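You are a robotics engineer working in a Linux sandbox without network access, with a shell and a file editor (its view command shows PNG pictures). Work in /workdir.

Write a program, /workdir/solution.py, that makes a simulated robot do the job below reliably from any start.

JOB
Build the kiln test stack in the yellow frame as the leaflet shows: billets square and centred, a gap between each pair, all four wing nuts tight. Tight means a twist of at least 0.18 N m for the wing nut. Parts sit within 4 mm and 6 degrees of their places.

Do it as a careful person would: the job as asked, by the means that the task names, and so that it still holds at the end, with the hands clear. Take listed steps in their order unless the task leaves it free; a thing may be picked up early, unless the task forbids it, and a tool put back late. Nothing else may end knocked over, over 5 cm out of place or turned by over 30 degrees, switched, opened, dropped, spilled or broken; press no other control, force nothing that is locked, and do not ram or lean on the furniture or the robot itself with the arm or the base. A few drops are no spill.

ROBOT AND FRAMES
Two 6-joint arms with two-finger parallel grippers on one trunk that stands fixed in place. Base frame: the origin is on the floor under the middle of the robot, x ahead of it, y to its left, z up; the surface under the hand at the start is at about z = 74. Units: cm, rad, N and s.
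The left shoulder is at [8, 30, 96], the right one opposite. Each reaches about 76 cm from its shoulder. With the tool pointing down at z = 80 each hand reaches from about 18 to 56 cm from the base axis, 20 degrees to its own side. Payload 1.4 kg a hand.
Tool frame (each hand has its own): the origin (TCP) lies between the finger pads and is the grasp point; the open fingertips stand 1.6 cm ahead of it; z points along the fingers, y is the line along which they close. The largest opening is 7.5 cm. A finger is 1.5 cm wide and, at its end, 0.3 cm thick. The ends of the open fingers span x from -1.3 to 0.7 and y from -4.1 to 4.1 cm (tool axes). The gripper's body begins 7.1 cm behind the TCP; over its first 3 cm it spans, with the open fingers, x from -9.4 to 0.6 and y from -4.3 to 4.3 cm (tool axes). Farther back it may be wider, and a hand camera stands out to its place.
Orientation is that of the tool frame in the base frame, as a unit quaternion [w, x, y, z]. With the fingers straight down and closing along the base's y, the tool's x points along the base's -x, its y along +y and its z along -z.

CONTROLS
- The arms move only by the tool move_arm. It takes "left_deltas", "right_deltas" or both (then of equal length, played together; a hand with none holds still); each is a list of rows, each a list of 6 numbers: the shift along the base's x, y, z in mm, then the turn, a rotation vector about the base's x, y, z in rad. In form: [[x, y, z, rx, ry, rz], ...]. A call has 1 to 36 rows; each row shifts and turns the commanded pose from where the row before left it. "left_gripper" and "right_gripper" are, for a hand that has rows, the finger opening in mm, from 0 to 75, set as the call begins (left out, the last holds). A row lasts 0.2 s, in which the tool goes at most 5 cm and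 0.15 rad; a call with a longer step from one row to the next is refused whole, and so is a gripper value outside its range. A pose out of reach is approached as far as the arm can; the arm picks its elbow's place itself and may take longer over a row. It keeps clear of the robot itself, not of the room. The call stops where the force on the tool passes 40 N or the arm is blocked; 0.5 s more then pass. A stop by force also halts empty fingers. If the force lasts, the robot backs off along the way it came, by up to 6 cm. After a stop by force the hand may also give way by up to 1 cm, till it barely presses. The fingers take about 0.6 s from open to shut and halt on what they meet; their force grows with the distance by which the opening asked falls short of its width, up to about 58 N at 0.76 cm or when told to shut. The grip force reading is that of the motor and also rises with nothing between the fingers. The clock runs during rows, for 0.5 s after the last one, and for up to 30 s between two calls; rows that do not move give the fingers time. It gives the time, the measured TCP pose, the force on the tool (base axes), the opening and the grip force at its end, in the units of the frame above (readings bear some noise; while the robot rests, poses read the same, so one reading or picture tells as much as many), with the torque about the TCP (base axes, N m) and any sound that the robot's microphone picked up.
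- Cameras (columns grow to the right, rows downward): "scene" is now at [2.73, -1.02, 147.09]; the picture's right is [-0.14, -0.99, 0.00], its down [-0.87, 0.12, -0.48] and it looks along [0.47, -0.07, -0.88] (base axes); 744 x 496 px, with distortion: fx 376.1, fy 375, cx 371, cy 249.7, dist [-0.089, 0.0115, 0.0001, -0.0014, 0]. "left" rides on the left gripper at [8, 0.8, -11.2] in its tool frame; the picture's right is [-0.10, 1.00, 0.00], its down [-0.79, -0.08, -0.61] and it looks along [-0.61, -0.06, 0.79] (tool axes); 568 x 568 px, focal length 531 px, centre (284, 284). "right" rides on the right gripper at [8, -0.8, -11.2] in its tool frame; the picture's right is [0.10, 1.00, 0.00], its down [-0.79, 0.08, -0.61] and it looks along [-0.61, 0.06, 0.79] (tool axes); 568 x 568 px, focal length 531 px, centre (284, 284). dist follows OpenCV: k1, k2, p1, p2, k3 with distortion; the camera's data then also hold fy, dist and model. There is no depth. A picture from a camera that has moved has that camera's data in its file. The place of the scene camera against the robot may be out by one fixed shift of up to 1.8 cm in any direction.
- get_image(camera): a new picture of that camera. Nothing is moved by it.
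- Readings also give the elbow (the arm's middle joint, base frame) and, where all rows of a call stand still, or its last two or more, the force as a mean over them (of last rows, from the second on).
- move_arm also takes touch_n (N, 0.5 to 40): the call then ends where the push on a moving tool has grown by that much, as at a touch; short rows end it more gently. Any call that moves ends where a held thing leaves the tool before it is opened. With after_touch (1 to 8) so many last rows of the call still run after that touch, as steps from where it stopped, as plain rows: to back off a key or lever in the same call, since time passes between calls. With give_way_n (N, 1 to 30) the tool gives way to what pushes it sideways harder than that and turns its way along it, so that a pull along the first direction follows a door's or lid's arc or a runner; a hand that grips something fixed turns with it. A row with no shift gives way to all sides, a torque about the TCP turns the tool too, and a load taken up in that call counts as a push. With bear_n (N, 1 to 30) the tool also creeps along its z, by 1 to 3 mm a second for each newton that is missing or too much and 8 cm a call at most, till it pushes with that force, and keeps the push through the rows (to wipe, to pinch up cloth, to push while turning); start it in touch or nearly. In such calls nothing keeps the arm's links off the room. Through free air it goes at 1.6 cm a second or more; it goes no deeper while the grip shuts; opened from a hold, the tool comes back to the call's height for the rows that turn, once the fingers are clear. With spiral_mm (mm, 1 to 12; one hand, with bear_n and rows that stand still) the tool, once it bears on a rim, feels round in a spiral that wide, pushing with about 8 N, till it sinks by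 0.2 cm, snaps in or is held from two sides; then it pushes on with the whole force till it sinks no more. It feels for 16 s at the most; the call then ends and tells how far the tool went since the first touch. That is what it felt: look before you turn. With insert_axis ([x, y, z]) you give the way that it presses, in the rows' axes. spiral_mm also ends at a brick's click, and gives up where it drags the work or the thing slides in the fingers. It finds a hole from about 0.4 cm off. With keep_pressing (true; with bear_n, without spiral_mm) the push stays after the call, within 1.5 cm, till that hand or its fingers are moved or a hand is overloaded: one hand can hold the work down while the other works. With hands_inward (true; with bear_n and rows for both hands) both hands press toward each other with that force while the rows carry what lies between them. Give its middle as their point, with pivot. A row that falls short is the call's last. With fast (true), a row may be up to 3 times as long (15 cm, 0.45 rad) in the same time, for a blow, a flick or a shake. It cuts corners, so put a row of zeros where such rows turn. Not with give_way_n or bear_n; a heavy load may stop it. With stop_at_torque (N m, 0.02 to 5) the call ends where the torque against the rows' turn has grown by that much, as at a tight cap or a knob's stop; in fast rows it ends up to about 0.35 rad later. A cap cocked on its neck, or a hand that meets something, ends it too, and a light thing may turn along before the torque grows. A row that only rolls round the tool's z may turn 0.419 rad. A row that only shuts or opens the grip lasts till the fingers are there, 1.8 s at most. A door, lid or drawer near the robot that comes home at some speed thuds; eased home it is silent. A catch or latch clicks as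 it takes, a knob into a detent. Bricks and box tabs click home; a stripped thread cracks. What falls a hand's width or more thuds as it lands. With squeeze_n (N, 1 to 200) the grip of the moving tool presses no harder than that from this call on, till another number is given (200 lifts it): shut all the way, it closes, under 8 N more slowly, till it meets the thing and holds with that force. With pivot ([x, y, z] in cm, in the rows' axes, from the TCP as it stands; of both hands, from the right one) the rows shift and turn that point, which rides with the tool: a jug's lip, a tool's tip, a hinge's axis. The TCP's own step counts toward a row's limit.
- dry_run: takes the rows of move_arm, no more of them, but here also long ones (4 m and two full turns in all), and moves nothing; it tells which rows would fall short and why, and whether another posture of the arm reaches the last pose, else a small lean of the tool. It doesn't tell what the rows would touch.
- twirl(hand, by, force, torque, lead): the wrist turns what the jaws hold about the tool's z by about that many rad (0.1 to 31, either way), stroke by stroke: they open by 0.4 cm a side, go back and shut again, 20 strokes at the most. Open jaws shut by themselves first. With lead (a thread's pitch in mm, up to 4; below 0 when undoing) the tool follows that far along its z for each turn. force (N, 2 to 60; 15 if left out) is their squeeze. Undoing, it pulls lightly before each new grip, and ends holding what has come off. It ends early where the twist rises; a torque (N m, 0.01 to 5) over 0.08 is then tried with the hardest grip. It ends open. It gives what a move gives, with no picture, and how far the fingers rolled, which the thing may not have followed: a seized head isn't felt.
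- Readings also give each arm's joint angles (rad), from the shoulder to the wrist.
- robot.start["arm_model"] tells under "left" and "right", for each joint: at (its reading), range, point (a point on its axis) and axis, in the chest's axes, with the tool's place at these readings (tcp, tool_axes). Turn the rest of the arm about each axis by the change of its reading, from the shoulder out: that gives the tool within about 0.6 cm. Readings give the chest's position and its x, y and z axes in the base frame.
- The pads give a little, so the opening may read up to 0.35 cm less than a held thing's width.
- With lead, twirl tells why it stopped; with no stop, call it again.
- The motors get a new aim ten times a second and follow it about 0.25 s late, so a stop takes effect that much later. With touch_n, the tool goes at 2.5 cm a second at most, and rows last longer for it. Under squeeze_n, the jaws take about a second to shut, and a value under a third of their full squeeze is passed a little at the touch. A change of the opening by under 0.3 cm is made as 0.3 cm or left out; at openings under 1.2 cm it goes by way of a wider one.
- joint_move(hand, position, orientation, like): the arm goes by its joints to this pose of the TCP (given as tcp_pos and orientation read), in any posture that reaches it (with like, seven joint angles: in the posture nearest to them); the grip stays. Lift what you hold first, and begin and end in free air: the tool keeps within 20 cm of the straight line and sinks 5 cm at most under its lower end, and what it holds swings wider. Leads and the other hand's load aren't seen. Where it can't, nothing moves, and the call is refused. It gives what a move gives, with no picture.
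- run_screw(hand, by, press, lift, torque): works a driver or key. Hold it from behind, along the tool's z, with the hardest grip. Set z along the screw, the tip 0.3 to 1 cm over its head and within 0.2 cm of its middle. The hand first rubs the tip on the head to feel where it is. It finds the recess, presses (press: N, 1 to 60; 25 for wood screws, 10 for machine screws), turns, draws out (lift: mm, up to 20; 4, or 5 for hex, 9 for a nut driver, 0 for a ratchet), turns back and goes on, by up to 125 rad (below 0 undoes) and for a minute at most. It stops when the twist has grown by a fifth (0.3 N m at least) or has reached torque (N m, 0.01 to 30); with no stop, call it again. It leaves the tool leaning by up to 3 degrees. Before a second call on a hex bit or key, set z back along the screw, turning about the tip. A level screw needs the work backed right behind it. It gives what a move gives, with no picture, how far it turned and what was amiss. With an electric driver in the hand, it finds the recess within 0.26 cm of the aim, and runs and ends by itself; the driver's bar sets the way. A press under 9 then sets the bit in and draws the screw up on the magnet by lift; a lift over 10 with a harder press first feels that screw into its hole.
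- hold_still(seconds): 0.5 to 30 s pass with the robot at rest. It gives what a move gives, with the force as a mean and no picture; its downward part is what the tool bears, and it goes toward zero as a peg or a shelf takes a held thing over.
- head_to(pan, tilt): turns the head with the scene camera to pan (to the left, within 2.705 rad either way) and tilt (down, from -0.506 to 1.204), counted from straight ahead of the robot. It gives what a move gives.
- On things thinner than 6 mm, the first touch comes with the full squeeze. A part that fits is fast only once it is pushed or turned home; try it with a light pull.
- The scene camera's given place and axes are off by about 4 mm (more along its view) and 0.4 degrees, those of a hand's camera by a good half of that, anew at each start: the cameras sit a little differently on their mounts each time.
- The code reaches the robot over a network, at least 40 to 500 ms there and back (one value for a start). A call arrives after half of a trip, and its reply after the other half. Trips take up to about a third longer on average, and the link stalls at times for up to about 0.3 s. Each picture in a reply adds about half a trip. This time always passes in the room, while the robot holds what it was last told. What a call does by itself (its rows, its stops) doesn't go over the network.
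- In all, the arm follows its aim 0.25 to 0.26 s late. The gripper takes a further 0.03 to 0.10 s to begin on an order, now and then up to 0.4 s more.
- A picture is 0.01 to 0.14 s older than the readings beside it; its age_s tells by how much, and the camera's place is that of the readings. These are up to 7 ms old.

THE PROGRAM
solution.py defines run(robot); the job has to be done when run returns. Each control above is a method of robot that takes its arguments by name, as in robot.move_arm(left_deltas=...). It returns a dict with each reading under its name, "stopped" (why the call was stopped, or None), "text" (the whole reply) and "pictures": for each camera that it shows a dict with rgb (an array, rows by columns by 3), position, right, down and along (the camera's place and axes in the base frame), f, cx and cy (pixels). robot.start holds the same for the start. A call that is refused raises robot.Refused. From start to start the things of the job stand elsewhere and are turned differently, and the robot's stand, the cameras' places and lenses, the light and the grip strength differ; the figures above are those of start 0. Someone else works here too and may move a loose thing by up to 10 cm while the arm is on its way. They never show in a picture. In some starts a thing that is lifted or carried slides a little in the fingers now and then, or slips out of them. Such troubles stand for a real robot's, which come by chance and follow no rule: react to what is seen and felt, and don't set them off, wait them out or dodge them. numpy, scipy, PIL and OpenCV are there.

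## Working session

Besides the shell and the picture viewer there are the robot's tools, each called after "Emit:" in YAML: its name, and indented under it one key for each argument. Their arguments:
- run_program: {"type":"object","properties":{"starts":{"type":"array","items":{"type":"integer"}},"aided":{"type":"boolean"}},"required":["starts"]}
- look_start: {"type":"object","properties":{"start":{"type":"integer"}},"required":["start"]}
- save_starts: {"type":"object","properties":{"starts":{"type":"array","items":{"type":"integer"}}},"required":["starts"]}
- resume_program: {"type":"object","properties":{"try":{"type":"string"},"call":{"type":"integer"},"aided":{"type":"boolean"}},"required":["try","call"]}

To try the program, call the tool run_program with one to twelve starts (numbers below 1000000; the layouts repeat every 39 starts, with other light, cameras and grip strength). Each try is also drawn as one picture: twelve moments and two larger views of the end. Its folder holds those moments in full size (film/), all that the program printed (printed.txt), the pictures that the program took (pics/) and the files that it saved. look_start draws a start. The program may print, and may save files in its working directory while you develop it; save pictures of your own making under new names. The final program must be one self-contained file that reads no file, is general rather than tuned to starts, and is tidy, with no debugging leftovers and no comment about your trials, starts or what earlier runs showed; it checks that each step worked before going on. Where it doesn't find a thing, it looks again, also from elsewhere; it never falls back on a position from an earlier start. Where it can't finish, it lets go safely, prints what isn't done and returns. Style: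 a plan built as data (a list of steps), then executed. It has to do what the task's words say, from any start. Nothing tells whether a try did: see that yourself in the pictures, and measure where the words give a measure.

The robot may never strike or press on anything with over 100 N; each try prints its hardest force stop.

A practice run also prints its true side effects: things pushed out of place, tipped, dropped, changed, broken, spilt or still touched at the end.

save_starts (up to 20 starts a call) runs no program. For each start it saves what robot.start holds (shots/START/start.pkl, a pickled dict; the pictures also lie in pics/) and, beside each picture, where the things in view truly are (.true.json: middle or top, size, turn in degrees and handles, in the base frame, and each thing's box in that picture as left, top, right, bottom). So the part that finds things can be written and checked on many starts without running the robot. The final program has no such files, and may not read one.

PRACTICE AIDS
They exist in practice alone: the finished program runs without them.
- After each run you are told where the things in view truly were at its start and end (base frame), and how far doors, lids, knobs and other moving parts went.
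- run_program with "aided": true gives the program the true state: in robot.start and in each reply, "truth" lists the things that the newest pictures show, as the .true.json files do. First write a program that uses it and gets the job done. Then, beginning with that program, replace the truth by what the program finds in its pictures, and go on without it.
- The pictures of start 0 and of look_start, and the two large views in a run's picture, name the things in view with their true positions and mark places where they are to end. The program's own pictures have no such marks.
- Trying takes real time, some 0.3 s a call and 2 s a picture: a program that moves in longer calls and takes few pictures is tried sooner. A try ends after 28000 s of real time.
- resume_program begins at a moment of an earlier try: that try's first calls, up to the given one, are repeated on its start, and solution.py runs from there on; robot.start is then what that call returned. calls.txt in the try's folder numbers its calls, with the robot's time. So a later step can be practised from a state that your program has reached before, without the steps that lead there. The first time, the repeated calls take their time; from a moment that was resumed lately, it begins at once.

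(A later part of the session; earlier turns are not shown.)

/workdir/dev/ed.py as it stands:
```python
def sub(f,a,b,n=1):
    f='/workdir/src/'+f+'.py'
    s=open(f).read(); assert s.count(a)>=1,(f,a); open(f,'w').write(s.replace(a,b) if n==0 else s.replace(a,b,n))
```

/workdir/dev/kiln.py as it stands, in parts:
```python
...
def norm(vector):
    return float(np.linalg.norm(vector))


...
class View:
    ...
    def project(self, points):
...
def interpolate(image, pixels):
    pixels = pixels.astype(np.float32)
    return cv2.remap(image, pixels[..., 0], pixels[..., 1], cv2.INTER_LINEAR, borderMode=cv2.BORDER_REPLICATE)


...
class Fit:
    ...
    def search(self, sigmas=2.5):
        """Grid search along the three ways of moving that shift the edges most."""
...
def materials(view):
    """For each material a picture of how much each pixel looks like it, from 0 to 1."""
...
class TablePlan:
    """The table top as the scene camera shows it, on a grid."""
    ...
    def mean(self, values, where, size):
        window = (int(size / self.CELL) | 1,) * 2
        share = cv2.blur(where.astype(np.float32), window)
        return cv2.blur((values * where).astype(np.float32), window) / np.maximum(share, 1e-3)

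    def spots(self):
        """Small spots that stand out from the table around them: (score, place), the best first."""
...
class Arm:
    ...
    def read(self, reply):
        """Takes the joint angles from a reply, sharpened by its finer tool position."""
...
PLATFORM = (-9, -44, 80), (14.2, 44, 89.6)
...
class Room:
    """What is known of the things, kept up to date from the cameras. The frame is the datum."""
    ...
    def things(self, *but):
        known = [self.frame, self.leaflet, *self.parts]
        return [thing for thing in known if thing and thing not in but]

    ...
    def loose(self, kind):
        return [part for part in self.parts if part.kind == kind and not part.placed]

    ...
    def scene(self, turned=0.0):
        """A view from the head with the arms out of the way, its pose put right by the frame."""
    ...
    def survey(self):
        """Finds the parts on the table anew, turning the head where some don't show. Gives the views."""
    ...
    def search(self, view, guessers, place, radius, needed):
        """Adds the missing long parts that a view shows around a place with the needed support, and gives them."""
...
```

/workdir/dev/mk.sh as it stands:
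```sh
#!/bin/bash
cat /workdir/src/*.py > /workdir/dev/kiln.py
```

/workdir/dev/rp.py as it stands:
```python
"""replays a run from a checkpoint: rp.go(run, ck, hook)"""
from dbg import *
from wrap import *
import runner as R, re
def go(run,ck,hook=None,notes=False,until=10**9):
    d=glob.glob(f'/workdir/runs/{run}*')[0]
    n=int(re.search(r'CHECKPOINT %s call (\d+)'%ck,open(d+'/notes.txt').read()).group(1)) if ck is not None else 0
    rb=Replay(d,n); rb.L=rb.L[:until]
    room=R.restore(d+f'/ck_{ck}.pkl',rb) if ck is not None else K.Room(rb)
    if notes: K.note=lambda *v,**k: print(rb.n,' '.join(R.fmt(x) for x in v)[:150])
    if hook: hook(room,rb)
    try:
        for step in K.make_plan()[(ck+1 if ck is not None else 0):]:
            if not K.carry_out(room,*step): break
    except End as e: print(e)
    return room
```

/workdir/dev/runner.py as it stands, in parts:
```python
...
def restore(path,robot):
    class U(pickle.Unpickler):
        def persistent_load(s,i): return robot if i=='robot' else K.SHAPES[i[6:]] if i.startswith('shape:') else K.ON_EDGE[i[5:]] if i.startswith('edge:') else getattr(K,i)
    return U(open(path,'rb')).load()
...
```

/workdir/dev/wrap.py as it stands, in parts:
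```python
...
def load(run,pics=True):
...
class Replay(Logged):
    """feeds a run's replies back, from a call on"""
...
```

View /workdir/dev/m.png

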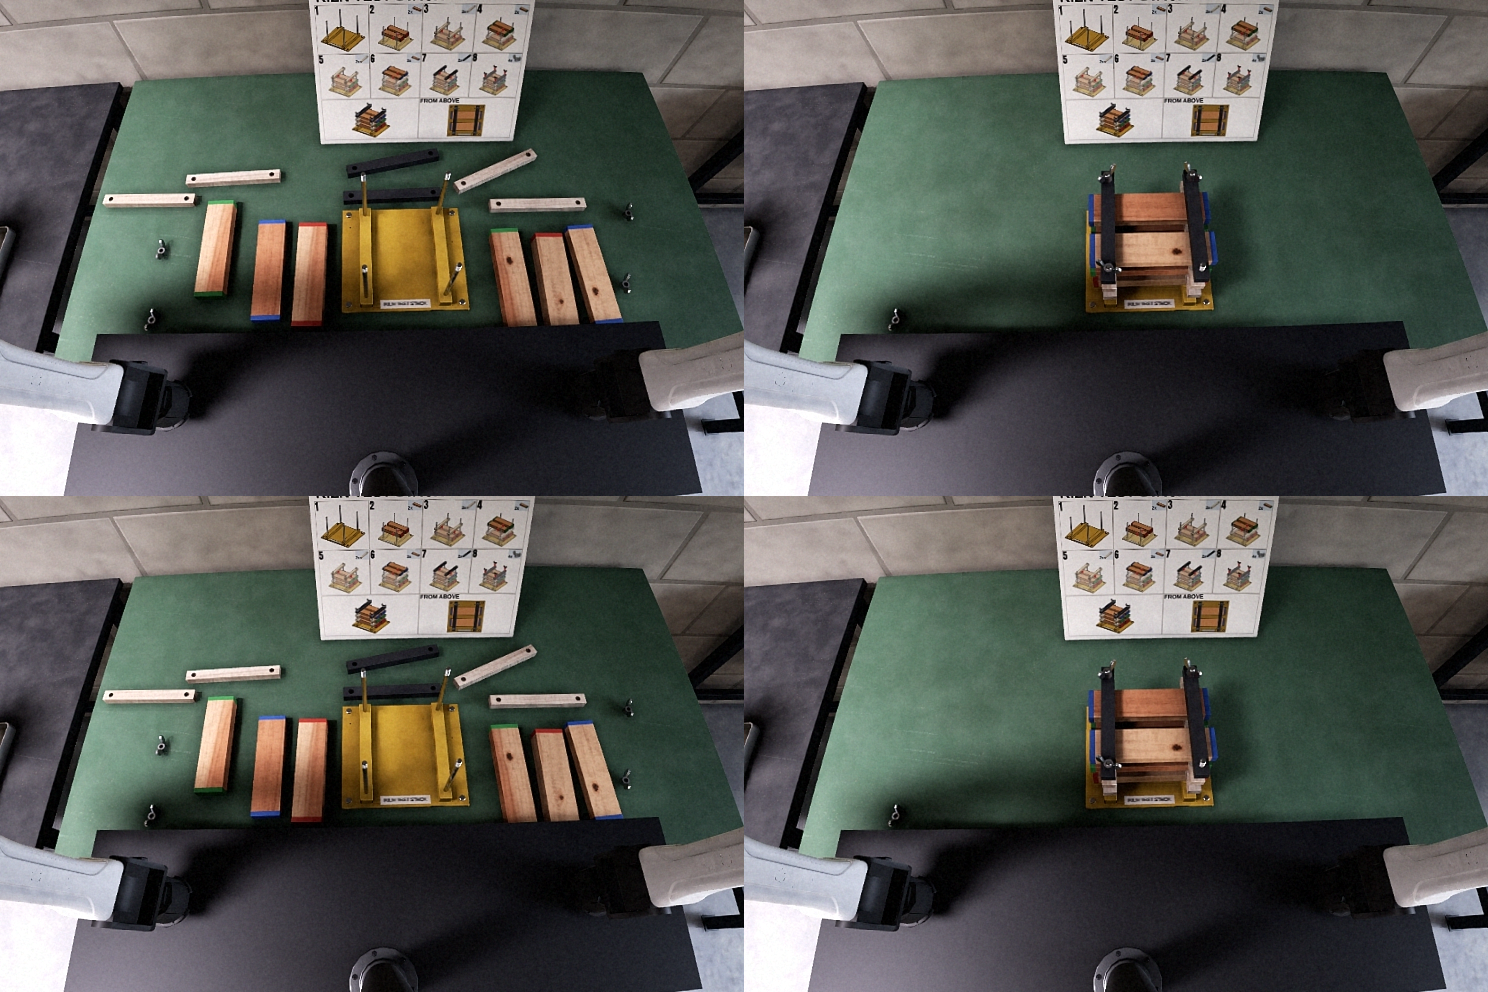

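```bash
cd /workdir/dev; grep -n "def materials" -A22 ../src/*.py | cut -d- -f3- | cut -c1-150; cat sv3.py; cat > /tmp/a.py <<'E'
from rp import *
def scene_view(d,ck,last=False):
    s,L=load(d); room=R.restore(d+f'/ck_{ck}.pkl',None)
    return room
for d in sorted(glob.glob('/workdir/runs/04[78]_*')):
    room=R.restore(d+'/ck_0.pkl',None)
    tp=room.table; v=tp.view
    pix=v.project(tp.ground)
    mat=K.interpolate(K.materials(v)['table'].astype(np.float32),pix)>0.5
    cols=np.abs(tp.ground[0,:,1])<45
    share=mat[:,cols].mean(1); seen=tp.seen[:,cols].mean(1)
    xs=tp.ground[:,0,0]
    print(d[-12:],room.frame.T[:2,3],'green from',xs[np.argmax(share>.25)],'seen from',xs[np.argmax(seen>.1)],'low',tp.low, share[np.argmax(share>.25)+np.array([-4,-2,-1,0,1,2,4,8])])
E
PYTHONPATH=.:$PYTHONPATH python /tmp/a.py
```

```text
../src/d_finding.py:7:def materials(view):
    """For each material a picture of how much each pixel looks like it, from 0 to 1."""
    if view.materials:
        return view.materials
    tone = np.log(cv2.GaussianBlur(view.rgb, (0, 0), 0.9) + 4)
    light, red, blue = tone[..., 1], tone[..., 0] - tone[..., 1], tone[..., 2] - tone[..., 1]
    green = -(red + blue) / 2
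    mat = (green > 0.08) & (red < 0.05) & (blue < 0.05) & (view.hidden == 0)
    usual = np.median(green[mat]) if mat.sum() > 2000 else 0.2
    share = cv2.GaussianBlur(mat.astype(np.float32), (0, 0), 20)
    level = np.median(light[mat]) if mat.sum() > 2000 else np.median(light) - 0.3
    light = light - (cv2.GaussianBlur(light * mat, (0, 0), 20) + 0.02 * level) / (share + 0.02)
    view.materials = {
        "table": between(green, 0.5 * usual, 5, 0.03) * between(red, -2, 0.1),
        "yellow": between(red, 0.1, 0.7) * between(blue, -5, -0.68),
        "wood": between(red, 0.1, 0.72) * between(blue, -0.62, -0.08) * between(light, 0.0, 5, 0.1),
        "red": between(red - 0.5 * np.abs(blue), 0.6, 5),
        "green": between(green, usual + 0.1, 5) * between(red, -3, 0.05),
        "blue": between(red, -3, 0.1) * between(blue, 0.28, 5),
        "sticker": between(red, -0.03, 0.29) * between(blue, -0.2, 0.09) * between(light, 0.35, 5, 0.15),
        "paper": between(red, -0.11, 0.3) * between(tone[..., 1] - level, -0.3, 5, 0.15),
        "bar": between(red, -0.13, 0.32) * between(blue, -0.05, 0.45) * between(light, -5, -0.1, 0.15),
    }
from dbg import *
from multiprocessing import Pool
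import os
cv2.setNumThreads(1)
class F2(Fake):
    Refused=KeyError
    def get_image(s,camera): return s.start
K.Room.park=lambda *a: None
def one(st):
    start,T=shot(st); room=K.Room(F2(start)); log=[]
    K.note=lambda *v,**k: log.append(v)
    v=room.scene()
    if not room.frame: return st,'no frame',[]
    room.leaflet=find_leaflet(v,room.frame); room.table=TablePlan(v,room.things())
    room.search(v,[flat_guesses],room.frame.T[:3,3]+10*X,70,0.6)
    tr=truth_things(T); out=[]; rec=[]
    for p in room.parts:
        t=min(tr,key=lambda t:norm(t.T[:2,3]-p.T[:2,3])); d=norm(t.T[:2,3]-p.T[:2,3])
        if t.kind!=p.kind or d>2.8: out.append(('WRONG',p.kind,t.kind,round(d,1),p.T[:2,3].round(0)))
    for l in log:
        if l[0]=='paint':
            t=min(tr,key=lambda t:norm(t.T[:2,3]-l[2])); rec.append((st,l[1],t.kind,norm(t.T[:2,3]-l[2]),*l[3:]))
    lf=[l for l in log if l[0]=='leaflet'][0]
    if lf[2]<0.75: out.append(('leaflet',lf[1],lf[2]))
    return st,out+[k for k in COUNTS if k!='nut' and room.missing(k)],rec
if __name__=='__main__':
    S=sorted(int(s) for s in os.listdir('/workdir/shots') if s.isdigit()); R=[]
    with Pool(2) as p:
        for st,out,rec in p.imap(one,S):
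            R+=rec
            if out: print(st,out,end='; ')
    print()
    for r in R:
        own=r[5+PAINTS.index(r[1])]; rej=max(r[5:])>2*own+3
        if r[3]<3 and (rej!=(r[1]!=r[2]) or own<3 and r[1]==r[2]): print(r[:3],np.array(r[3:]),rej)
    print(len(R))
047_start245 [43.01 -1.04] green from 22.75 seen from 19.0 low [ 22.  -65.5] [0.   0.12 0.21 1.   1.   1.   1.   0.99]
047_start249 [ 48.71 -16.41] green from 28.25 seen from 19.25 low [ 27.75 -81.25] [0.   0.04 0.15 1.   1.   1.   1.   1.  ]
047_start250 [ 36.29 -15.64] green from 16.75 seen from 18.75 low [ 17.75 -80.  ] [0.   0.   0.11 0.38 0.9  1.   1.   1.  ]
047_start253 [39.4  -9.93] green from 20.5 seen from 18.5 low [ 19.25 -74.  ] [0.   0.   0.05 0.54 0.93 1.   1.   0.91]
047_start254 [ 49.5  -10.14] green from 29.0 seen from 18.75 low [ 28.5 -74.5] [0.   0.01 0.04 0.68 1.   1.   1.   1.  ]
047_start255 [42.87  8.53] green from 22.5 seen from 18.5 low [ 22.   -56.25] [0.   0.06 0.15 0.56 0.99 1.   1.   1.  ]
047_start256 [33.19 -9.8 ] green from 19.5 seen from 18.75 low [ 17.75 -74.25] [0.   0.   0.07 0.48 0.52 0.52 0.54 0.55]
047_start257 [47.71 -8.63] green from 27.25 seen from 18.5 low [ 26.5  -73.25] [0.   0.01 0.1  0.92 1.   1.   1.   1.  ]
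047_start258 [44.06 -6.6 ] green from 23.75 seen from 18.75 low [ 23.25 -71.25] [0.   0.02 0.05 0.81 1.   1.   1.   1.  ]
047_start259 [ 37.4  -20.42] green from 18.25 seen from 18.75 low [ 18.   -85.75] [0.   0.   0.05 0.6  0.98 0.98 0.98 0.98]
047_start260 [48.5  -3.81] green from 28.0 seen from 18.5 low [ 27.5  -68.25] [0.   0.01 0.03 0.44 0.99 1.   1.   1.  ]
047_start261 [38.84  0.66] green from 20.0 seen from 18.25 low [ 18.75 -63.5 ] [0.   0.   0.09 0.6  1.   1.   1.   1.  ]
048_start249 [ 48.71 -16.41] green from 28.25 seen from 19.25 low [ 27.75 -81.25] [0.   0.04 0.15 1.   1.   1.   1.   1.  ]
048_start259 [ 37.41 -20.4 ] green from 18.25 seen from 18.75 low [ 18.   -85.75] [0.   0.   0.04 0.57 0.98 0.98 0.98 0.98]
048_start262 [33.82 -6.27] green from 20.0 seen from 18.75 low [ 17.5 -71. ] [0.   0.   0.01 0.25 0.62 0.66 0.67 0.59]
048_start263 [ 37.02 -10.94] green from 17.75 seen from 18.5 low [ 17.25 -75.5 ] [0.   0.   0.08 0.58 1.   1.   1.   0.97]
048_start265 [ 41.7  -15.79] green from 21.5 seen from 18.75 low [ 21.   -80.25] [0.   0.02 0.17 1.   1.   1.   1.   1.  ]
048_start266 [ 42.02 -15.54] green from 21.5 seen from 18.5 low [ 21.  -80.5] [0.   0.03 0.06 0.44 1.   1.   1.   1.  ]
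048_start267 [ 44.37 -10.31] green from 24.0 seen from 19.25 low [ 23.5 -75. ] [0.   0.   0.03 0.38 1.   1.   1.   1.  ]
048_start268 [ 38.86 -10.79] green from 20.0 seen from 18.75 low [ 18.75 -75.5 ] [0.   0.   0.08 0.54 0.88 0.89 0.86 0.84]
048_start269 [36.96  4.05] green from 17.75 seen from 18.5 low [ 17.25 -60.25] [0.   0.01 0.21 0.63 0.74 0.94 0.98 0.84]
048_start270 [ 38.02 -11.1 ] green from 19.0 seen from 18.25 low [ 17.75 -75.75] [0.   0.   0.01 0.71 0.96 0.98 0.97 0.93]
048_start271 [48.59 -4.8 ] green from 28.0 seen from 18.5 low [ 27.25 -69.25] [0.   0.02 0.03 0.47 0.82 1.   1.   1.  ]
048_start303 [32.45 -3.43] green from 18.5 seen from 19.0 low [ 18.   -68.25] [0.   0.   0.04 0.33 0.46 0.5  0.52 0.51]
```

```bash
cd /workdir/dev; cp kiln.py kiln_b.py; cat > /tmp/e.py <<'E'
from ed import sub
sub('d_finding','''        """The corners of the green top. With those from an earlier view, a mat on a nearby table is left out."""''',
'''        """The corners of the green top, as far as the robot's platform doesn't hide it.

        With those from an earlier view, a mat on a nearby table is left out."""''')
sub('d_finding','''        if table:
            points = np.vstack([points[np.abs(points[:, 1] - (table.low[1] + table.high[1]) / 2) < 72], table.low, table.high])
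        return points.min(0), points.max(0)
''','''        if table:
            points = np.vstack([points[np.abs(points[:, 1] - (table.low[1] + table.high[1]) / 2) < 72], table.low, table.high])
        showing = green[:, np.abs(self.ground[0, :, 1]) < PLATFORM[1][1]].mean(1) > 0.15
        front = table.low[0] if table else self.ground[showing.argmax(), 0, 0] - 0.5
        return np.maximum(points.min(0), (min(front, 21), -np.inf)), points.max(0)
''')
E
PYTHONPATH=.:$PYTHONPATH python /tmp/e.py; bash mk.sh
cat > nv.py <<'E'
from rp import *
import kiln_b as B
from multiprocessing import Pool
cv2.setNumThreads(1)
def job(d):
    s,L=load(d); out=[]
    notes=open(d+'/notes.txt').read()
    nuts=[np.array([float(a),float(b)]) for a,b in re.findall(r'nut move \w+ [\d.]+ \[([-\d.]+) ([-\d.]+) 7',notes)]
    n,name,a,r,t=[l for l in L if l[1]=='get_image'][0]
    for M in (B,K):
        rb=Replay(d,0); room=M.Room(rb)
        try: room.survey()
        except End: out.append('END'); continue
        v=room.table.view
        sp=M.TablePlan(v,room.things(),room.table).spots()
        out.append('low %.1f '%room.table.low[0]+' '.join('%.1f%s'%(sc,'' if min(norm(p[:2]-q) for q in nuts)<3.5 else '(%d,%d)'%tuple(p[:2])) for sc,p in sp))
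    return d[-12:],out
if __name__=='__main__':
    with Pool(2) as p:
        for d,o in p.imap(job,sorted(glob.glob('/workdir/runs/04[4-8]_*'))):
            if o[0].split()[2:]!=o[1].split()[2:] or '(' in o[1]: print(d,' | '.join(o) if o[0].split()[2:]!=o[1].split()[2:] else '= '+o[1],flush=True)
E
time python nv.py | cut -c1-260
```

```text
044_start219 = low 23.0 3.3 2.9 1.8(46,9) 1.6(51,-19) 1.5(31,-14) 1.4(40,-19) 1.4(69,-43) 1.2(37,18)
044_start220 low 18.5 3.3 1.5(19,18) 1.2 1.2(30,-5) 1.2(19,-47) 1.1(37,2) 1.1(19,10) 0.9(19,28) | low 19.8 3.3 1.8 1.2(21,40) 1.2(30,-5) 1.1(37,2) 1.0 0.9(41,11) 0.9(25,-81)
044_start221 = low 26.5 1.3(36,8) 1.2(54,9) 0.9(48,18) 0.8(40,17) 0.8(34,27) 0.8(51,26) 0.7(33,-33) 0.5(40,-17)
044_start222 low 19.2 1.8(20,39) 1.6(29,11) 1.5(20,47) 1.2(20,2) 1.2(20,32) 1.2(20,35) 1.1(38,12) 1.1(20,8) | low 20.5 1.6(29,11) 1.1(38,12) 1.1(28,30) 1.1(27,-22) 1.1(44,-23) 1.0(29,20) 1.0(46,11) 1.0(22,39)
044_start223 low 17.5 2.6(29,7) 2.0 1.7(38,26) 1.7(38,8) 1.5(26,26) 1.3(34,-28) 1.1(21,32) 0.9(38,16) | low 18.2 2.0 1.9(20,26) 1.7(38,26) 1.7(38,8) 1.3(34,-28) 0.9(38,16) 0.8(21,-19) 0.7(29,-20)
044_start224 low 18.8 1.6(24,-23) 1.4(24,10) 1.3(20,-31) 1.3(26,2) 1.2(43,11) 1.0(25,18) 0.8(20,39) 0.8(38,19) | low 19.0 1.5(24,-23) 1.4(21,-31) 1.3(24,10) 1.3(26,2) 1.2(43,11) 1.1(25,18) 0.8(38,19) 0.8(20,39)
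044_start225 low 18.0 2.0(21,8) 1.9(35,8) 1.9(21,41) 1.3(20,-27) 1.3(25,32) 1.2(33,24) 1.2(19,33) 1.0(23,8) | low 18.8 2.2(22,8) 1.9(22,41) 1.9(35,8) 1.2(33,24) 1.2(25,32) 0.9(62,-39) 0.7(22,16) 0.7(21,-27)
044_start226 = low 22.5 1.4(80,-45) 1.0(37,17) 0.8(59,0) 0.8(53,-1) 0.7(42,-1) 0.6(42,-1) 0.5(33,18) 0.4(56,-1)
044_start227 = low 21.5 1.3(32,0) 0.9(36,8) 0.9(29,-28) 0.8 0.8(45,0) 0.8 0.8(40,17) 0.7(38,0)
044_start228 = low 21.0 2.0(27,19) 1.7(65,0) 1.4(43,2) 1.4(30,2) 1.2(38,11) 1.0(27,10) 1.0(32,-32) 0.9(44,3)
044_start229 low 17.5 1.9(38,4) 1.4(20,4) 1.3(26,4) 0.9(25,20) 0.8(23,-40) 0.8(37,20) 0.6(24,20) 0.6(19,40) | low 18.2 1.9(38,4) 1.4(21,4) 1.3(26,4) 0.9(25,20) 0.8(23,-40) 0.8(37,20) 0.6(24,20) 0.6(38,4)
044_start230 low 19.0 1.7(20,39) 1.6(26,-18) 1.3(29,18) 1.1(20,47) 1.0(26,-17) 1.0(25,-27) 1.0(41,-18) 1.0(24,34) | low 20.0 1.6(26,-18) 1.5(23,34) 1.2(29,18) 1.2(21,42) 1.1(25,-27) 1.0(26,-17) 1.0(41,-18) 1.0(23,27)
045_start231 low 19.0 2.1(40,4) 1.6(27,22) 1.6(27,22) 1.4(30,33) 1.0(21,3) 1.0(27,-30) 0.8(31,3) 0.8(44,22) | low 19.8 2.1(40,4) 1.4(26,22) 1.4(27,22) 1.4(30,33) 1.0(27,-30) 0.9(22,3) 0.8(31,3) 0.8(44,22)
045_start232 = low 26.0 1.7(36,9) 1.3(32,25) 1.3(46,27) 0.9(47,17) 0.8(34,17) 0.7(52,8) 0.5(35,-35) 0.5(79,-26)
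045_start233 low 17.8 4.1(23,-7) 2.3(50,-9) 1.9(20,-14) 1.8(39,-15) 1.8(40,36) 1.7(66,26) 1.6(42,-23) 1.6(41,-7) | low 19.0 3.9(23,-7) 2.3(50,-9) 1.8(39,-15) 1.8(40,36) 1.7(66,26) 1.6(42,-23) 1.6(41,-7) 1.2(22,21)
045_start234 low 19.0 1.8(41,3) 1.1(26,1) 1.1(39,20) 1.1(30,10) 0.9(20,6) 0.6(27,18) 0.6(20,39) 0.5(20,29) | low 19.5 1.8(41,3) 1.1(26,1) 1.1(39,20) 1.1(30,10) 0.6(21,6) 0.6(27,18) 0.5(21,39) 0.5(43,11)multiprocessing.pool.RemoteTraceback: 
"""
Traceback (most recent call last):
  File "/workdir/dev/nv.py", line 16, in job
    out.append('low %.1f '%room.table.low[0]+' '.join('%.1f%s'%(sc,'' if min(norm(p[:2]-q) for q in nuts)<3.5 else '(%d,%d)'%tuple(p[:2])) for sc,p in sp))
                                             ~~~~~~~~^^^^^^^^^^^^^^^^^^^^^^^^^^^^^^^^^^^^^^^^^^^^^^^^^^^^^^^^^^^^^^^^^^^^^^^^^^^^^^^^^^^^^^^^^^^^^^^^^^^^^
  File "/workdir/dev/nv.py", line 16, in <genexpr>
    out.append('low %.1f '%room.table.low[0]+' '.join('%.1f%s'%(sc,'' if min(norm(p[:2]-q) for q in nuts)<3.5 else '(%d,%d)'%tuple(p[:2])) for sc,p in sp))
                                                                         ~~~^^^^^^^^^^^^^^^^^^^^^^^^^^^^^
ValueError: min() iterable argument is empty
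"""

The above exception was the direct cause of the following exception:

Traceback (most recent call last):
  File "/workdir/dev/nv.py", line 20, in <module>
    for d,o in p.imap(job,sorted(glob.glob('/workdir/runs/04[4-8]_*'))):
               ~~~~~~^^^^^^^^^^^^^^^^^^^^^^^^^^^^^^^^^^^^^^^^^^^^^^^^^^
ValueError: min() iterable argument is empty

real	1m40.490s
user	3m11.788s
sys	0m2.061s
```

```bash
cd /workdir/dev; sed -i 's/sp=M.TablePlan(v,room.things(),room.table).spots()/sp=M.TablePlan(v,room.things(*room.loose("nut")),room.table).spots()/; s/^    n,name,a,r,t=.*/    nuts+=[np.array([0,0])]/' nv.py; sed -i "s/            if o\[0\].split.*/            if 'END' in o or o[0].split()[2:7]!=o[1].split()[2:7] or '(' in ' '.join(o[1].split()[2:6]): print(d,' | '.join(' '.join(x.split()[1:8]) for x in o),flush=True)/" nv.py; time python nv.py | cut -c1-200
```

```text
044_start219 23.0 5.3 3.4(30,-28) 3.4 3.3 2.9 2.4(31,-19) | 23.0 5.3 3.4(30,-28) 3.4 3.3 2.9 2.4(31,-19)
044_start220 18.5 6.2 5.7 3.8 3.4(23,-77) 3.3 2.3(24,-79) | 19.8 6.2 5.7 3.8 3.4(23,-77) 3.3 2.3(24,-79)
044_start222 19.2 6.3 5.9 4.8 3.1 1.8(20,39) 1.6(29,11) | 20.5 6.3 5.9 4.8 3.1 1.6(29,11) 1.1(38,12)
044_start223 17.5 6.1 5.6 4.0 3.4(21,25) 2.6(29,7) 2.0 | 18.2 6.1 5.6 4.0 2.6(29,7) 2.0 1.9(20,26)
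044_start224 18.8 8.0 7.3 5.5 5.1 1.6(24,-23) 1.4(24,10) | 19.0 8.0 7.3 5.5 5.1 1.5(24,-23) 1.4(21,-31)
044_start225 18.0 6.2 4.3 3.5 2.0(22,36) 2.0(21,8) 1.9(35,8) | 18.8 6.2 4.3 3.5 2.8(22,36) 2.2(22,8) 1.9(35,8)
044_start230 19.0 6.2 5.6 4.0 2.5 1.6(26,-18) 1.3(29,18) | 20.0 6.2 5.6 4.2 4.0 1.6(26,-18) 1.4(23,34)
045_start233 17.8 10.2 8.3 5.7 4.6 4.1(23,-7) 2.3(50,-9) | 19.0 10.0 8.3 5.7 4.4 3.9(23,-7) 2.3(50,-9)
045_start235 19.0 6.6(34,-59) 6.0(48,-59) 5.7(37,33) 5.0(22,-75) 3.7(44,28) 2.0(41,16) | 20.2 6.6(34,-59) 6.0(48,-59) 5.7(37,33) 5.5(22,-75) 3.7(44,28) 2.0(41,16)
045_start236 22.8 4.1(28,56) 4.1(35,56) 3.9(28,-24) 3.4(53,-32) 1.1(52,23) 1.0(28,41) | 22.8 4.1(28,56) 4.1(35,56) 3.9(28,-24) 3.4(53,-32) 1.1(52,23) 1.0(28,41)
045_start238 17.2 6.8 5.8 5.5 5.4 4.3(18,46) 3.3(18,-43) | 19.8 6.8 5.8 5.5 5.2 1.5(40,10) 0.9(68,-37)
045_start264 18.0 6.5 4.4 4.4 3.6 2.4(21,9) 1.5(35,10) | 18.8 6.5 4.4 4.4 2.8(22,9) 2.2 1.5(35,10)
046_start235 19.0 6.7 6.0 5.8 5.2(22,-75) 3.7 2.0(41,16) | 20.2 6.7 6.0 5.8 5.6(22,-75) 3.7 2.0(41,16)
046_start243 18.5 7.2 6.7 4.6 4.3(47,29) 1.8(25,15) 1.3(34,14) | 18.8 7.2 6.7 4.6 4.3(47,29) 1.8(25,15) 1.3(34,14)
046_start244 17.8 4.1 3.2 3.0 2.0 1.8(21,8) 1.2(63,-20) | 18.8 4.1 3.0 2.0 1.7 1.4(23,8) 1.3
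046_start245 22.0 4.7(61,-12) 4.3 4.0 3.3 2.9 1.2(39,-21) | 22.0 4.7(61,-12) 4.3 4.0 3.3 2.9 1.2(39,-21)
046_start247 17.5 7.5 7.1 6.8(32,30) 6.5 1.5(41,-31) 1.4(25,-32) | 18.5 7.5 7.1 6.8(32,30) 6.5 1.5(41,-31) 1.4(25,-32)
046_start250 18.0 6.5 6.2 5.4 5.4 2.3(28,0) 1.8(45,0) | 18.5 6.5 5.6 5.4 5.4 2.3(28,0) 1.8(45,0)
046_start251 18.0 6.9 6.0 4.0 2.1 1.6 1.4(20,41) | 18.5 6.9 6.0 4.0 2.1 1.5(21,-3) 1.4
046_start252 18.8 5.4 4.2 3.8 2.5 2.2(20,20) 1.5(26,11) | 19.8 5.2 4.2 3.8 2.5 1.4(26,11) 1.3(38,30)
047_start250 17.8 6.5 6.3 5.4 5.3 2.2(28,0) 1.8(44,0) | 18.5 6.5 5.6 5.4 5.3 2.2(28,0) 1.8(44,0)
047_start253 19.2 7.1 6.6 4.6 4.2 1.3(25,-20) 1.3(30,3) | 20.0 7.1 6.6 4.6 4.3 2.0(22,-29) 1.3(25,-20)
047_start256 17.8 5.3 5.2 3.4 2.5 2.0(20,3) 1.6(19,31) | 19.0 5.3 5.2 3.4 2.5 1.5(22,41) 1.4(24,12)
047_start259 18.0 7.0 6.1 3.8 3.6 1.1(23,10) 1.0(28,-6) | 18.5 7.0 6.1 3.8 3.6 1.2(23,10) 1.0(28,-6)
047_start260 27.5 8.4 5.5 4.3 4.2(66,-52) 4.1 1.3(53,-24) | 27.5 8.4 5.5 4.3 4.2(66,-52) 4.1 1.3(53,-24)
047_start261 18.8 7.6 6.9 5.6 3.8 1.9(24,-29) 1.8(44,-22) | 19.5 7.6 6.9 5.6 3.8 1.8(44,-22) 1.7(26,-21)
048_start259 18.0 7.0 6.1 3.8 3.6 1.1(23,10) 1.0(27,-6) | 18.5 7.0 6.1 3.8 3.6 1.2(23,10) 1.0(23,-5)
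048_start262 17.5 5.1 5.0 4.9(19,-20) 3.8 3.1(18,-49) 2.7(18,46) | 19.8 5.1 5.0 3.8 2.4(22,6) 2.1 1.3(39,6)
048_start263 17.2 6.4 5.2 4.8 4.4 1.5(19,39) 1.5(25,2) | 18.2 6.4 5.2 4.8 4.4 1.5(20,39) 1.4(25,2)
048_start269 17.2 6.5 6.5 5.9 5.9 3.7(23,-10) 1.9(40,25) | 18.2 6.5 6.5 5.9 5.5 3.6(23,-10) 1.9(40,25)
048_start303 18.0 6.7 4.4 3.4 2.8 2.5(35,11) 1.4(34,26) | 19.0 6.7 4.4 3.4 2.5(35,11) 1.7 1.6(23,11)
real	5m9.536s
user	10m1.731s
sys	0m4.824s
```

```bash
cd /workdir/dev; cat > nv2.py <<'E'
from rp import *
from multiprocessing import Pool
cv2.setNumThreads(1)
def job(d):
    s,L=load(d); out=[]
    notes=open(d+'/notes.txt').read()
    nuts=[np.array([float(a),float(b)]) for a,b in re.findall(r'nut move \w+ [\d.]+ \[([-\d.]+) ([-\d.]+) 7',notes)]
    room=R.restore(d+'/ck_15.pkl',None)
    if room.frame.T[0,3]>41: return None
    n=int(re.search(r'CHECKPOINT 15 call (\d+)',notes).group(1))
    room.robot=Replay(d,n-1)
    v=room.scene()
    tp=room.table; old=tp.low[0]
    first=K.TablePlan(tp.view,[room.frame,room.leaflet])
    for low in (old,first.low[0],first.low[0]-.4,first.low[0]-.7):
        tp.low[0]=max(low,old)
        sp=K.TablePlan(v,room.things(*room.loose('nut')),tp).spots()
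        out.append('%.1f: '%tp.low[0]+' '.join('%.1f%s'%(sc,'' if min(norm(p[:2]-q) for q in nuts)<3.5 else '(%d,%d)'%tuple(p[:2])) for sc,p in sp[:5]))
    return d[-12:],out
if __name__=='__main__':
    with Pool(2) as p:
        for r in p.imap(job,sorted(glob.glob('/workdir/runs/04[6-8]_*'))):
            if r: print(r[0],' | '.join(r[1]),flush=True)
E
time python nv2.py | cut -c1-230
```

```text
046_start235 19.0: 8.1(22,-75) 6.7 6.4 5.7 3.6 | 20.2: 8.4(22,-75) 6.7 6.4 5.7 3.6 | 19.9: 8.1(22,-75) 6.7 6.4 5.7 3.6 | 19.6: 8.1(22,-75) 6.7 6.4 5.7 3.6
046_start243 18.5: 7.5 6.9 4.3 4.3 1.6(31,-30) | 18.8: 7.5 6.8 4.3 4.3 1.6(31,-30) | 18.5: 7.5 6.9 4.3 4.3 1.6(31,-30) | 18.5: 7.5 6.9 4.3 4.3 1.6(31,-30)
046_start244 17.8: 4.2 3.0 2.8 2.2(26,-18) 1.9 | 18.8: 4.2 2.7 2.2(26,-18) 1.9 1.5 | 18.4: 4.2 2.8 2.3 2.2(26,-18) 1.9 | 18.1: 4.2 2.8 2.7 2.2(26,-18) 1.9
046_start247 17.5: 7.6 7.2 4.6 1.6 | 18.5: 7.6 7.2 4.6 1.6 | 18.1: 7.6 7.2 4.6 1.6 | 17.8: 7.6 7.2 4.6 1.6
046_start250 18.0: 6.3 6.1 5.3 5.2 1.4(30,-29) | 18.5: 6.3 5.7 5.3 5.2 1.4(30,-29) | 18.1: 6.3 6.1 5.3 5.2 1.4(30,-29) | 18.0: 6.3 6.1 5.3 5.2 1.4(30,-29)
046_start251 18.0: 7.0 6.1 4.1 1.9 1.1(19,41) | 18.5: 7.0 6.1 4.1 1.9 0.9(20,40) | 18.1: 7.0 6.1 4.1 1.9 1.1(19,41) | 18.0: 7.0 6.1 4.1 1.9 1.1(19,41)
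046_start252 18.8: 5.4 4.2 3.9 3.1 1.6(20,3) | 19.8: 5.4 4.2 3.9 3.1 1.0(21,6) | 19.4: 5.4 4.2 3.9 3.1 0.9(20,23) | 19.1: 5.4 4.2 3.9 3.1 1.2(20,23)
047_start250 17.8: 6.5 6.1 5.3 5.1 1.4(30,-29) | 18.5: 6.5 5.6 5.3 5.1 1.4(30,-29) | 18.1: 6.5 6.1 5.3 5.1 1.4(30,-29) | 17.8: 6.5 6.1 5.3 5.1 1.4(30,-29)
047_start253 19.2: 7.8 7.4 5.0 4.2 1.0(20,-71) | 20.0: 7.8 7.4 5.0 4.2 0.8(21,24) | 19.6: 7.8 7.4 5.0 4.2 0.9(21,41) | 19.3: 7.8 7.4 5.0 4.2 1.0(20,-71)
047_start256 17.8: 4.8 4.7 3.6 2.8 1.7(27,-24) | 19.0: 4.8 4.7 3.6 2.8 1.8(27,-24) | 18.6: 4.8 4.7 3.6 2.8 1.8(27,-24) | 18.3: 4.8 4.7 3.6 2.8 1.8(27,-24)
047_start259 18.0: 6.9 6.0 3.8 3.8 1.0(31,-34) | 18.5: 6.9 6.0 3.8 3.8 1.0(31,-34) | 18.1: 6.9 6.0 3.8 3.8 1.0(31,-34) | 18.0: 6.9 6.0 3.8 3.8 1.0(31,-34)
047_start261 18.8: 7.5 6.5 5.4 3.8 1.0(20,5) | 19.5: 7.5 6.5 5.4 3.8 0.9(65,18) | 19.1: 7.5 6.5 5.4 3.8 1.0(20,5) | 18.8: 7.5 6.5 5.4 3.8 1.0(20,5)
048_start259 18.0: 6.9 6.1 3.9 3.9 1.1(32,-35) | 18.5: 6.9 6.1 3.9 3.9 1.1(32,-35) | 18.1: 6.9 6.1 3.9 3.9 1.1(32,-35) | 18.0: 6.9 6.1 3.9 3.9 1.1(32,-35)
048_start262 17.5: 4.9 4.4 3.9 3.2(19,-17) 3.1(18,-49) | 19.8: 4.9 4.5 3.9 2.2 1.4(28,-19) | 19.4: 4.9 4.5 3.9 2.2 1.4(28,-19) | 19.1: 4.9 4.5 3.9 2.3 1.4(28,-19)
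048_start263 17.2: 6.4 5.3 4.9 4.4 1.5(31,-25) | 18.2: 6.4 5.3 4.9 4.4 1.5(31,-25) | 17.9: 6.4 5.3 4.9 4.4 1.5(31,-25) | 17.6: 6.4 5.3 4.9 4.4 1.5(31,-25)
048_start268 18.8: 6.6 4.8 4.1 3.8 1.1(32,-24) | 19.5: 6.6 4.8 4.1 3.8 1.1(32,-24) | 19.1: 6.6 4.8 4.1 3.8 1.1(32,-24) | 18.8: 6.6 4.8 4.1 3.8 1.1(32,-24)
048_start269 17.2: 6.8 6.4 5.6 5.6 0.9(29,17) | 18.2: 6.8 6.4 5.6 5.6 0.9(29,17) | 17.9: 6.8 6.4 5.6 5.6 0.9(29,17) | 17.6: 6.8 6.4 5.6 5.6 0.9(29,17)
048_start270 17.8: 5.4 3.9 3.8 3.4 1.9 | 18.5: 5.4 3.9 3.8 3.4 1.9 | 18.1: 5.4 3.9 3.8 3.4 1.9 | 17.8: 5.4 3.9 3.8 3.4 1.9
048_start303 18.0: 7.0 4.4 3.4 2.6 1.0(20,8) | 19.0: 7.0 4.4 3.4 2.7 1.2(21,9) | 18.6: 7.0 4.4 3.4 2.7 1.2(20,8) | 18.3: 7.0 4.4 3.4 2.6 1.1(20,8)
real	0m9.389s
user	0m15.028s
sys	0m1.891s
```

```bash
cd /workdir/dev; cat > /tmp/e.py <<'E'
from ed import sub
sub('d_finding','self.ground[showing.argmax(), 0, 0] - 0.5','self.ground[showing.argmax(), 0, 0] - 1.0')
sub('z_plan','ATTEMPTS = 10','ATTEMPTS = 14')
E
PYTHONPATH=.:$PYTHONPATH python /tmp/e.py; bash mk.sh; cd ..; for r in 048_start265 048_start266 048_start271; do echo $r; grep -B7 -A1 "sit square" runs/$r/notes.txt | grep -v -E "settle|fit " | cut -c1-150; done
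```

```text
048_start265
864 turned 15.39 [0.02 -0.09 -0.11 | -0.4 -0.4 0.7] 1.58 [-0.70 0.80 -0.20] M 0.07 h 0.04 2135.50 
865 turned 15.44 [0.02 -0.10 -0.10 | -0.4 -0.1 0.6] 1.58 [0.70 0.20 -0.60] M 0.09 h 0.03 2137.20 
866 turned 15.55 [0.04 -0.10 -0.08 | -0.4 -0.3 0.5] 1.58 [3.00 1.50 0.60] M 0.09 h 0.03 2138.80 
867 turned 15.68 [-0.03 -0.09 -0.13 | -0.6 -0.1 0.4] 1.58 [-0.80 0.10 -0.30] M 0.14 h 0.02 2140.60 
868 turned 12.18 [-0.05 -0.09 -0.14 | -0.5 -0.3 0.3] 1.58 [0.20 0.10 -0.30] M 0.06 h 0.02 2142.20 
872 turned 2.68 [0.43 -2.91 0.68 | -5.0 -1.4 -1.6] 0.00 [1.70 -5.50 2.20] M 0.07 h 0.01 2152.30 
872 TROUBLE tighten a wing nut the fingers don't sit square on the wing nut
877 scene (0.93 220)
048_start266
944 on rod False 0.33 [0.00 0.00 -0.04] 165.00 expected -0.04 135.49 <191>
946 turned 0.70 [0.38 0.23 0.10 | 1.1 -0.8 0.4] 1.47 [-2.00 0.20 1.10] M 0.09 h -0.04 1943.20 
947 turned 14.73 [0.48 0.18 0.13 | 0.6 -1.0 1.3] 1.48 [1.90 -0.50 1.40] M 0.12 h -0.04 1944.50 
948 turned 14.64 [0.52 0.10 0.12 | 0.3 -1.4 1.4] 1.48 [3.10 -1.00 -0.70] M 0.11 h -0.05 1945.90 
949 turned 14.80 [0.59 -0.01 0.11 | -0.1 -1.1 1.2] 1.48 [-1.10 -1.20 0.00] M 0.15 h -0.05 1947.30 
950 turned 16.21 [1.15 -0.30 0.35 | -0.7 -2.7 -0.2] 0.31 [-0.20 -1.50 0.30] M 0.06 h -0.06 1948.80 stop
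950 TROUBLE tighten a wing nut the fingers don't sit square on the wing nut
955 scene (0.90 219)
048_start271
992 turned 15.86 [0.14 -0.00 0.15 | 0.1 -0.2 0.2] 1.60 [1.50 1.20 1.30] M 0.06 h 0.03 2084.30 
993 turned 15.61 [0.12 0.01 0.16 | 0.1 -0.3 0.4] 1.60 [0.80 1.40 1.30] M 0.04 h 0.02 2085.70 
994 turned 16.06 [0.09 0.01 0.17 | 0.2 -0.2 -0.0] 1.60 [3.80 0.80 0.40] M 0.04 h 0.02 2087.10 
995 turned 16.08 [0.11 -0.02 0.17 | -0.0 -0.6 -0.0] 1.60 [2.90 0.30 1.70] M 0.01 h 0.01 2088.60 
996 turned 5.00 [0.05 0.05 0.15 | 0.1 -0.4 0.1] 1.60 [1.80 -0.50 3.20] M 0.08 h 0.01 2089.40 
1000 turned 0.23 [0.06 1.33 0.05 | 2.2 -0.3 0.9] 0.00 [0.80 3.30 -0.80] M -0.02 h 0.00 2098.70 
1000 TROUBLE tighten a wing nut the fingers don't sit square on the wing nut
1005 scene (0.95 201)
--
1224 turned 2.66 [-0.15 0.09 -0.54 | -0.0 0.5 1.6] 3.84 [0.70 -1.10 0.90] M 0.26 h -0.05 2451.70 
1225 turned 2.52 [-0.16 0.09 -0.56 | -0.1 0.4 1.8] 3.84 [-0.10 -0.60 0.70] M 0.31 h -0.05 2452.50 
1226 turned 2.38 [-0.15 0.08 -0.54 | -0.1 0.5 1.9] 3.84 [-0.30 -1.70 -0.10] M 0.33 h -0.05 2453.30 
1227 turned 2.23 [-0.16 0.09 -0.55 | -0.2 0.8 2.1] 3.84 [-1.20 0.00 0.20] M 0.28 h -0.05 2454.10 
1228 turned 2.52 [-0.23 0.10 -0.54 | 0.1 1.0 1.8] 3.81 [-0.50 -0.30 -0.60] M 0.20 h -0.05 2454.90 
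1229 turned 2.78 [-0.30 0.15 -0.52 | 0.1 0.9 1.5] 3.81 [0.40 -0.90 1.00] M 0.20 h -0.05 2455.70 
1230 turned 1.80 [-0.58 0.21 -0.53 | -1.5 2.3 2.5] 3.23 [-4.10 0.70 2.40] M 0.50 h -0.05 2456.50 
1230 TROUBLE tighten a wing nut the fingers don't sit square on the wing nut
1236 scene (0.91 198)
```

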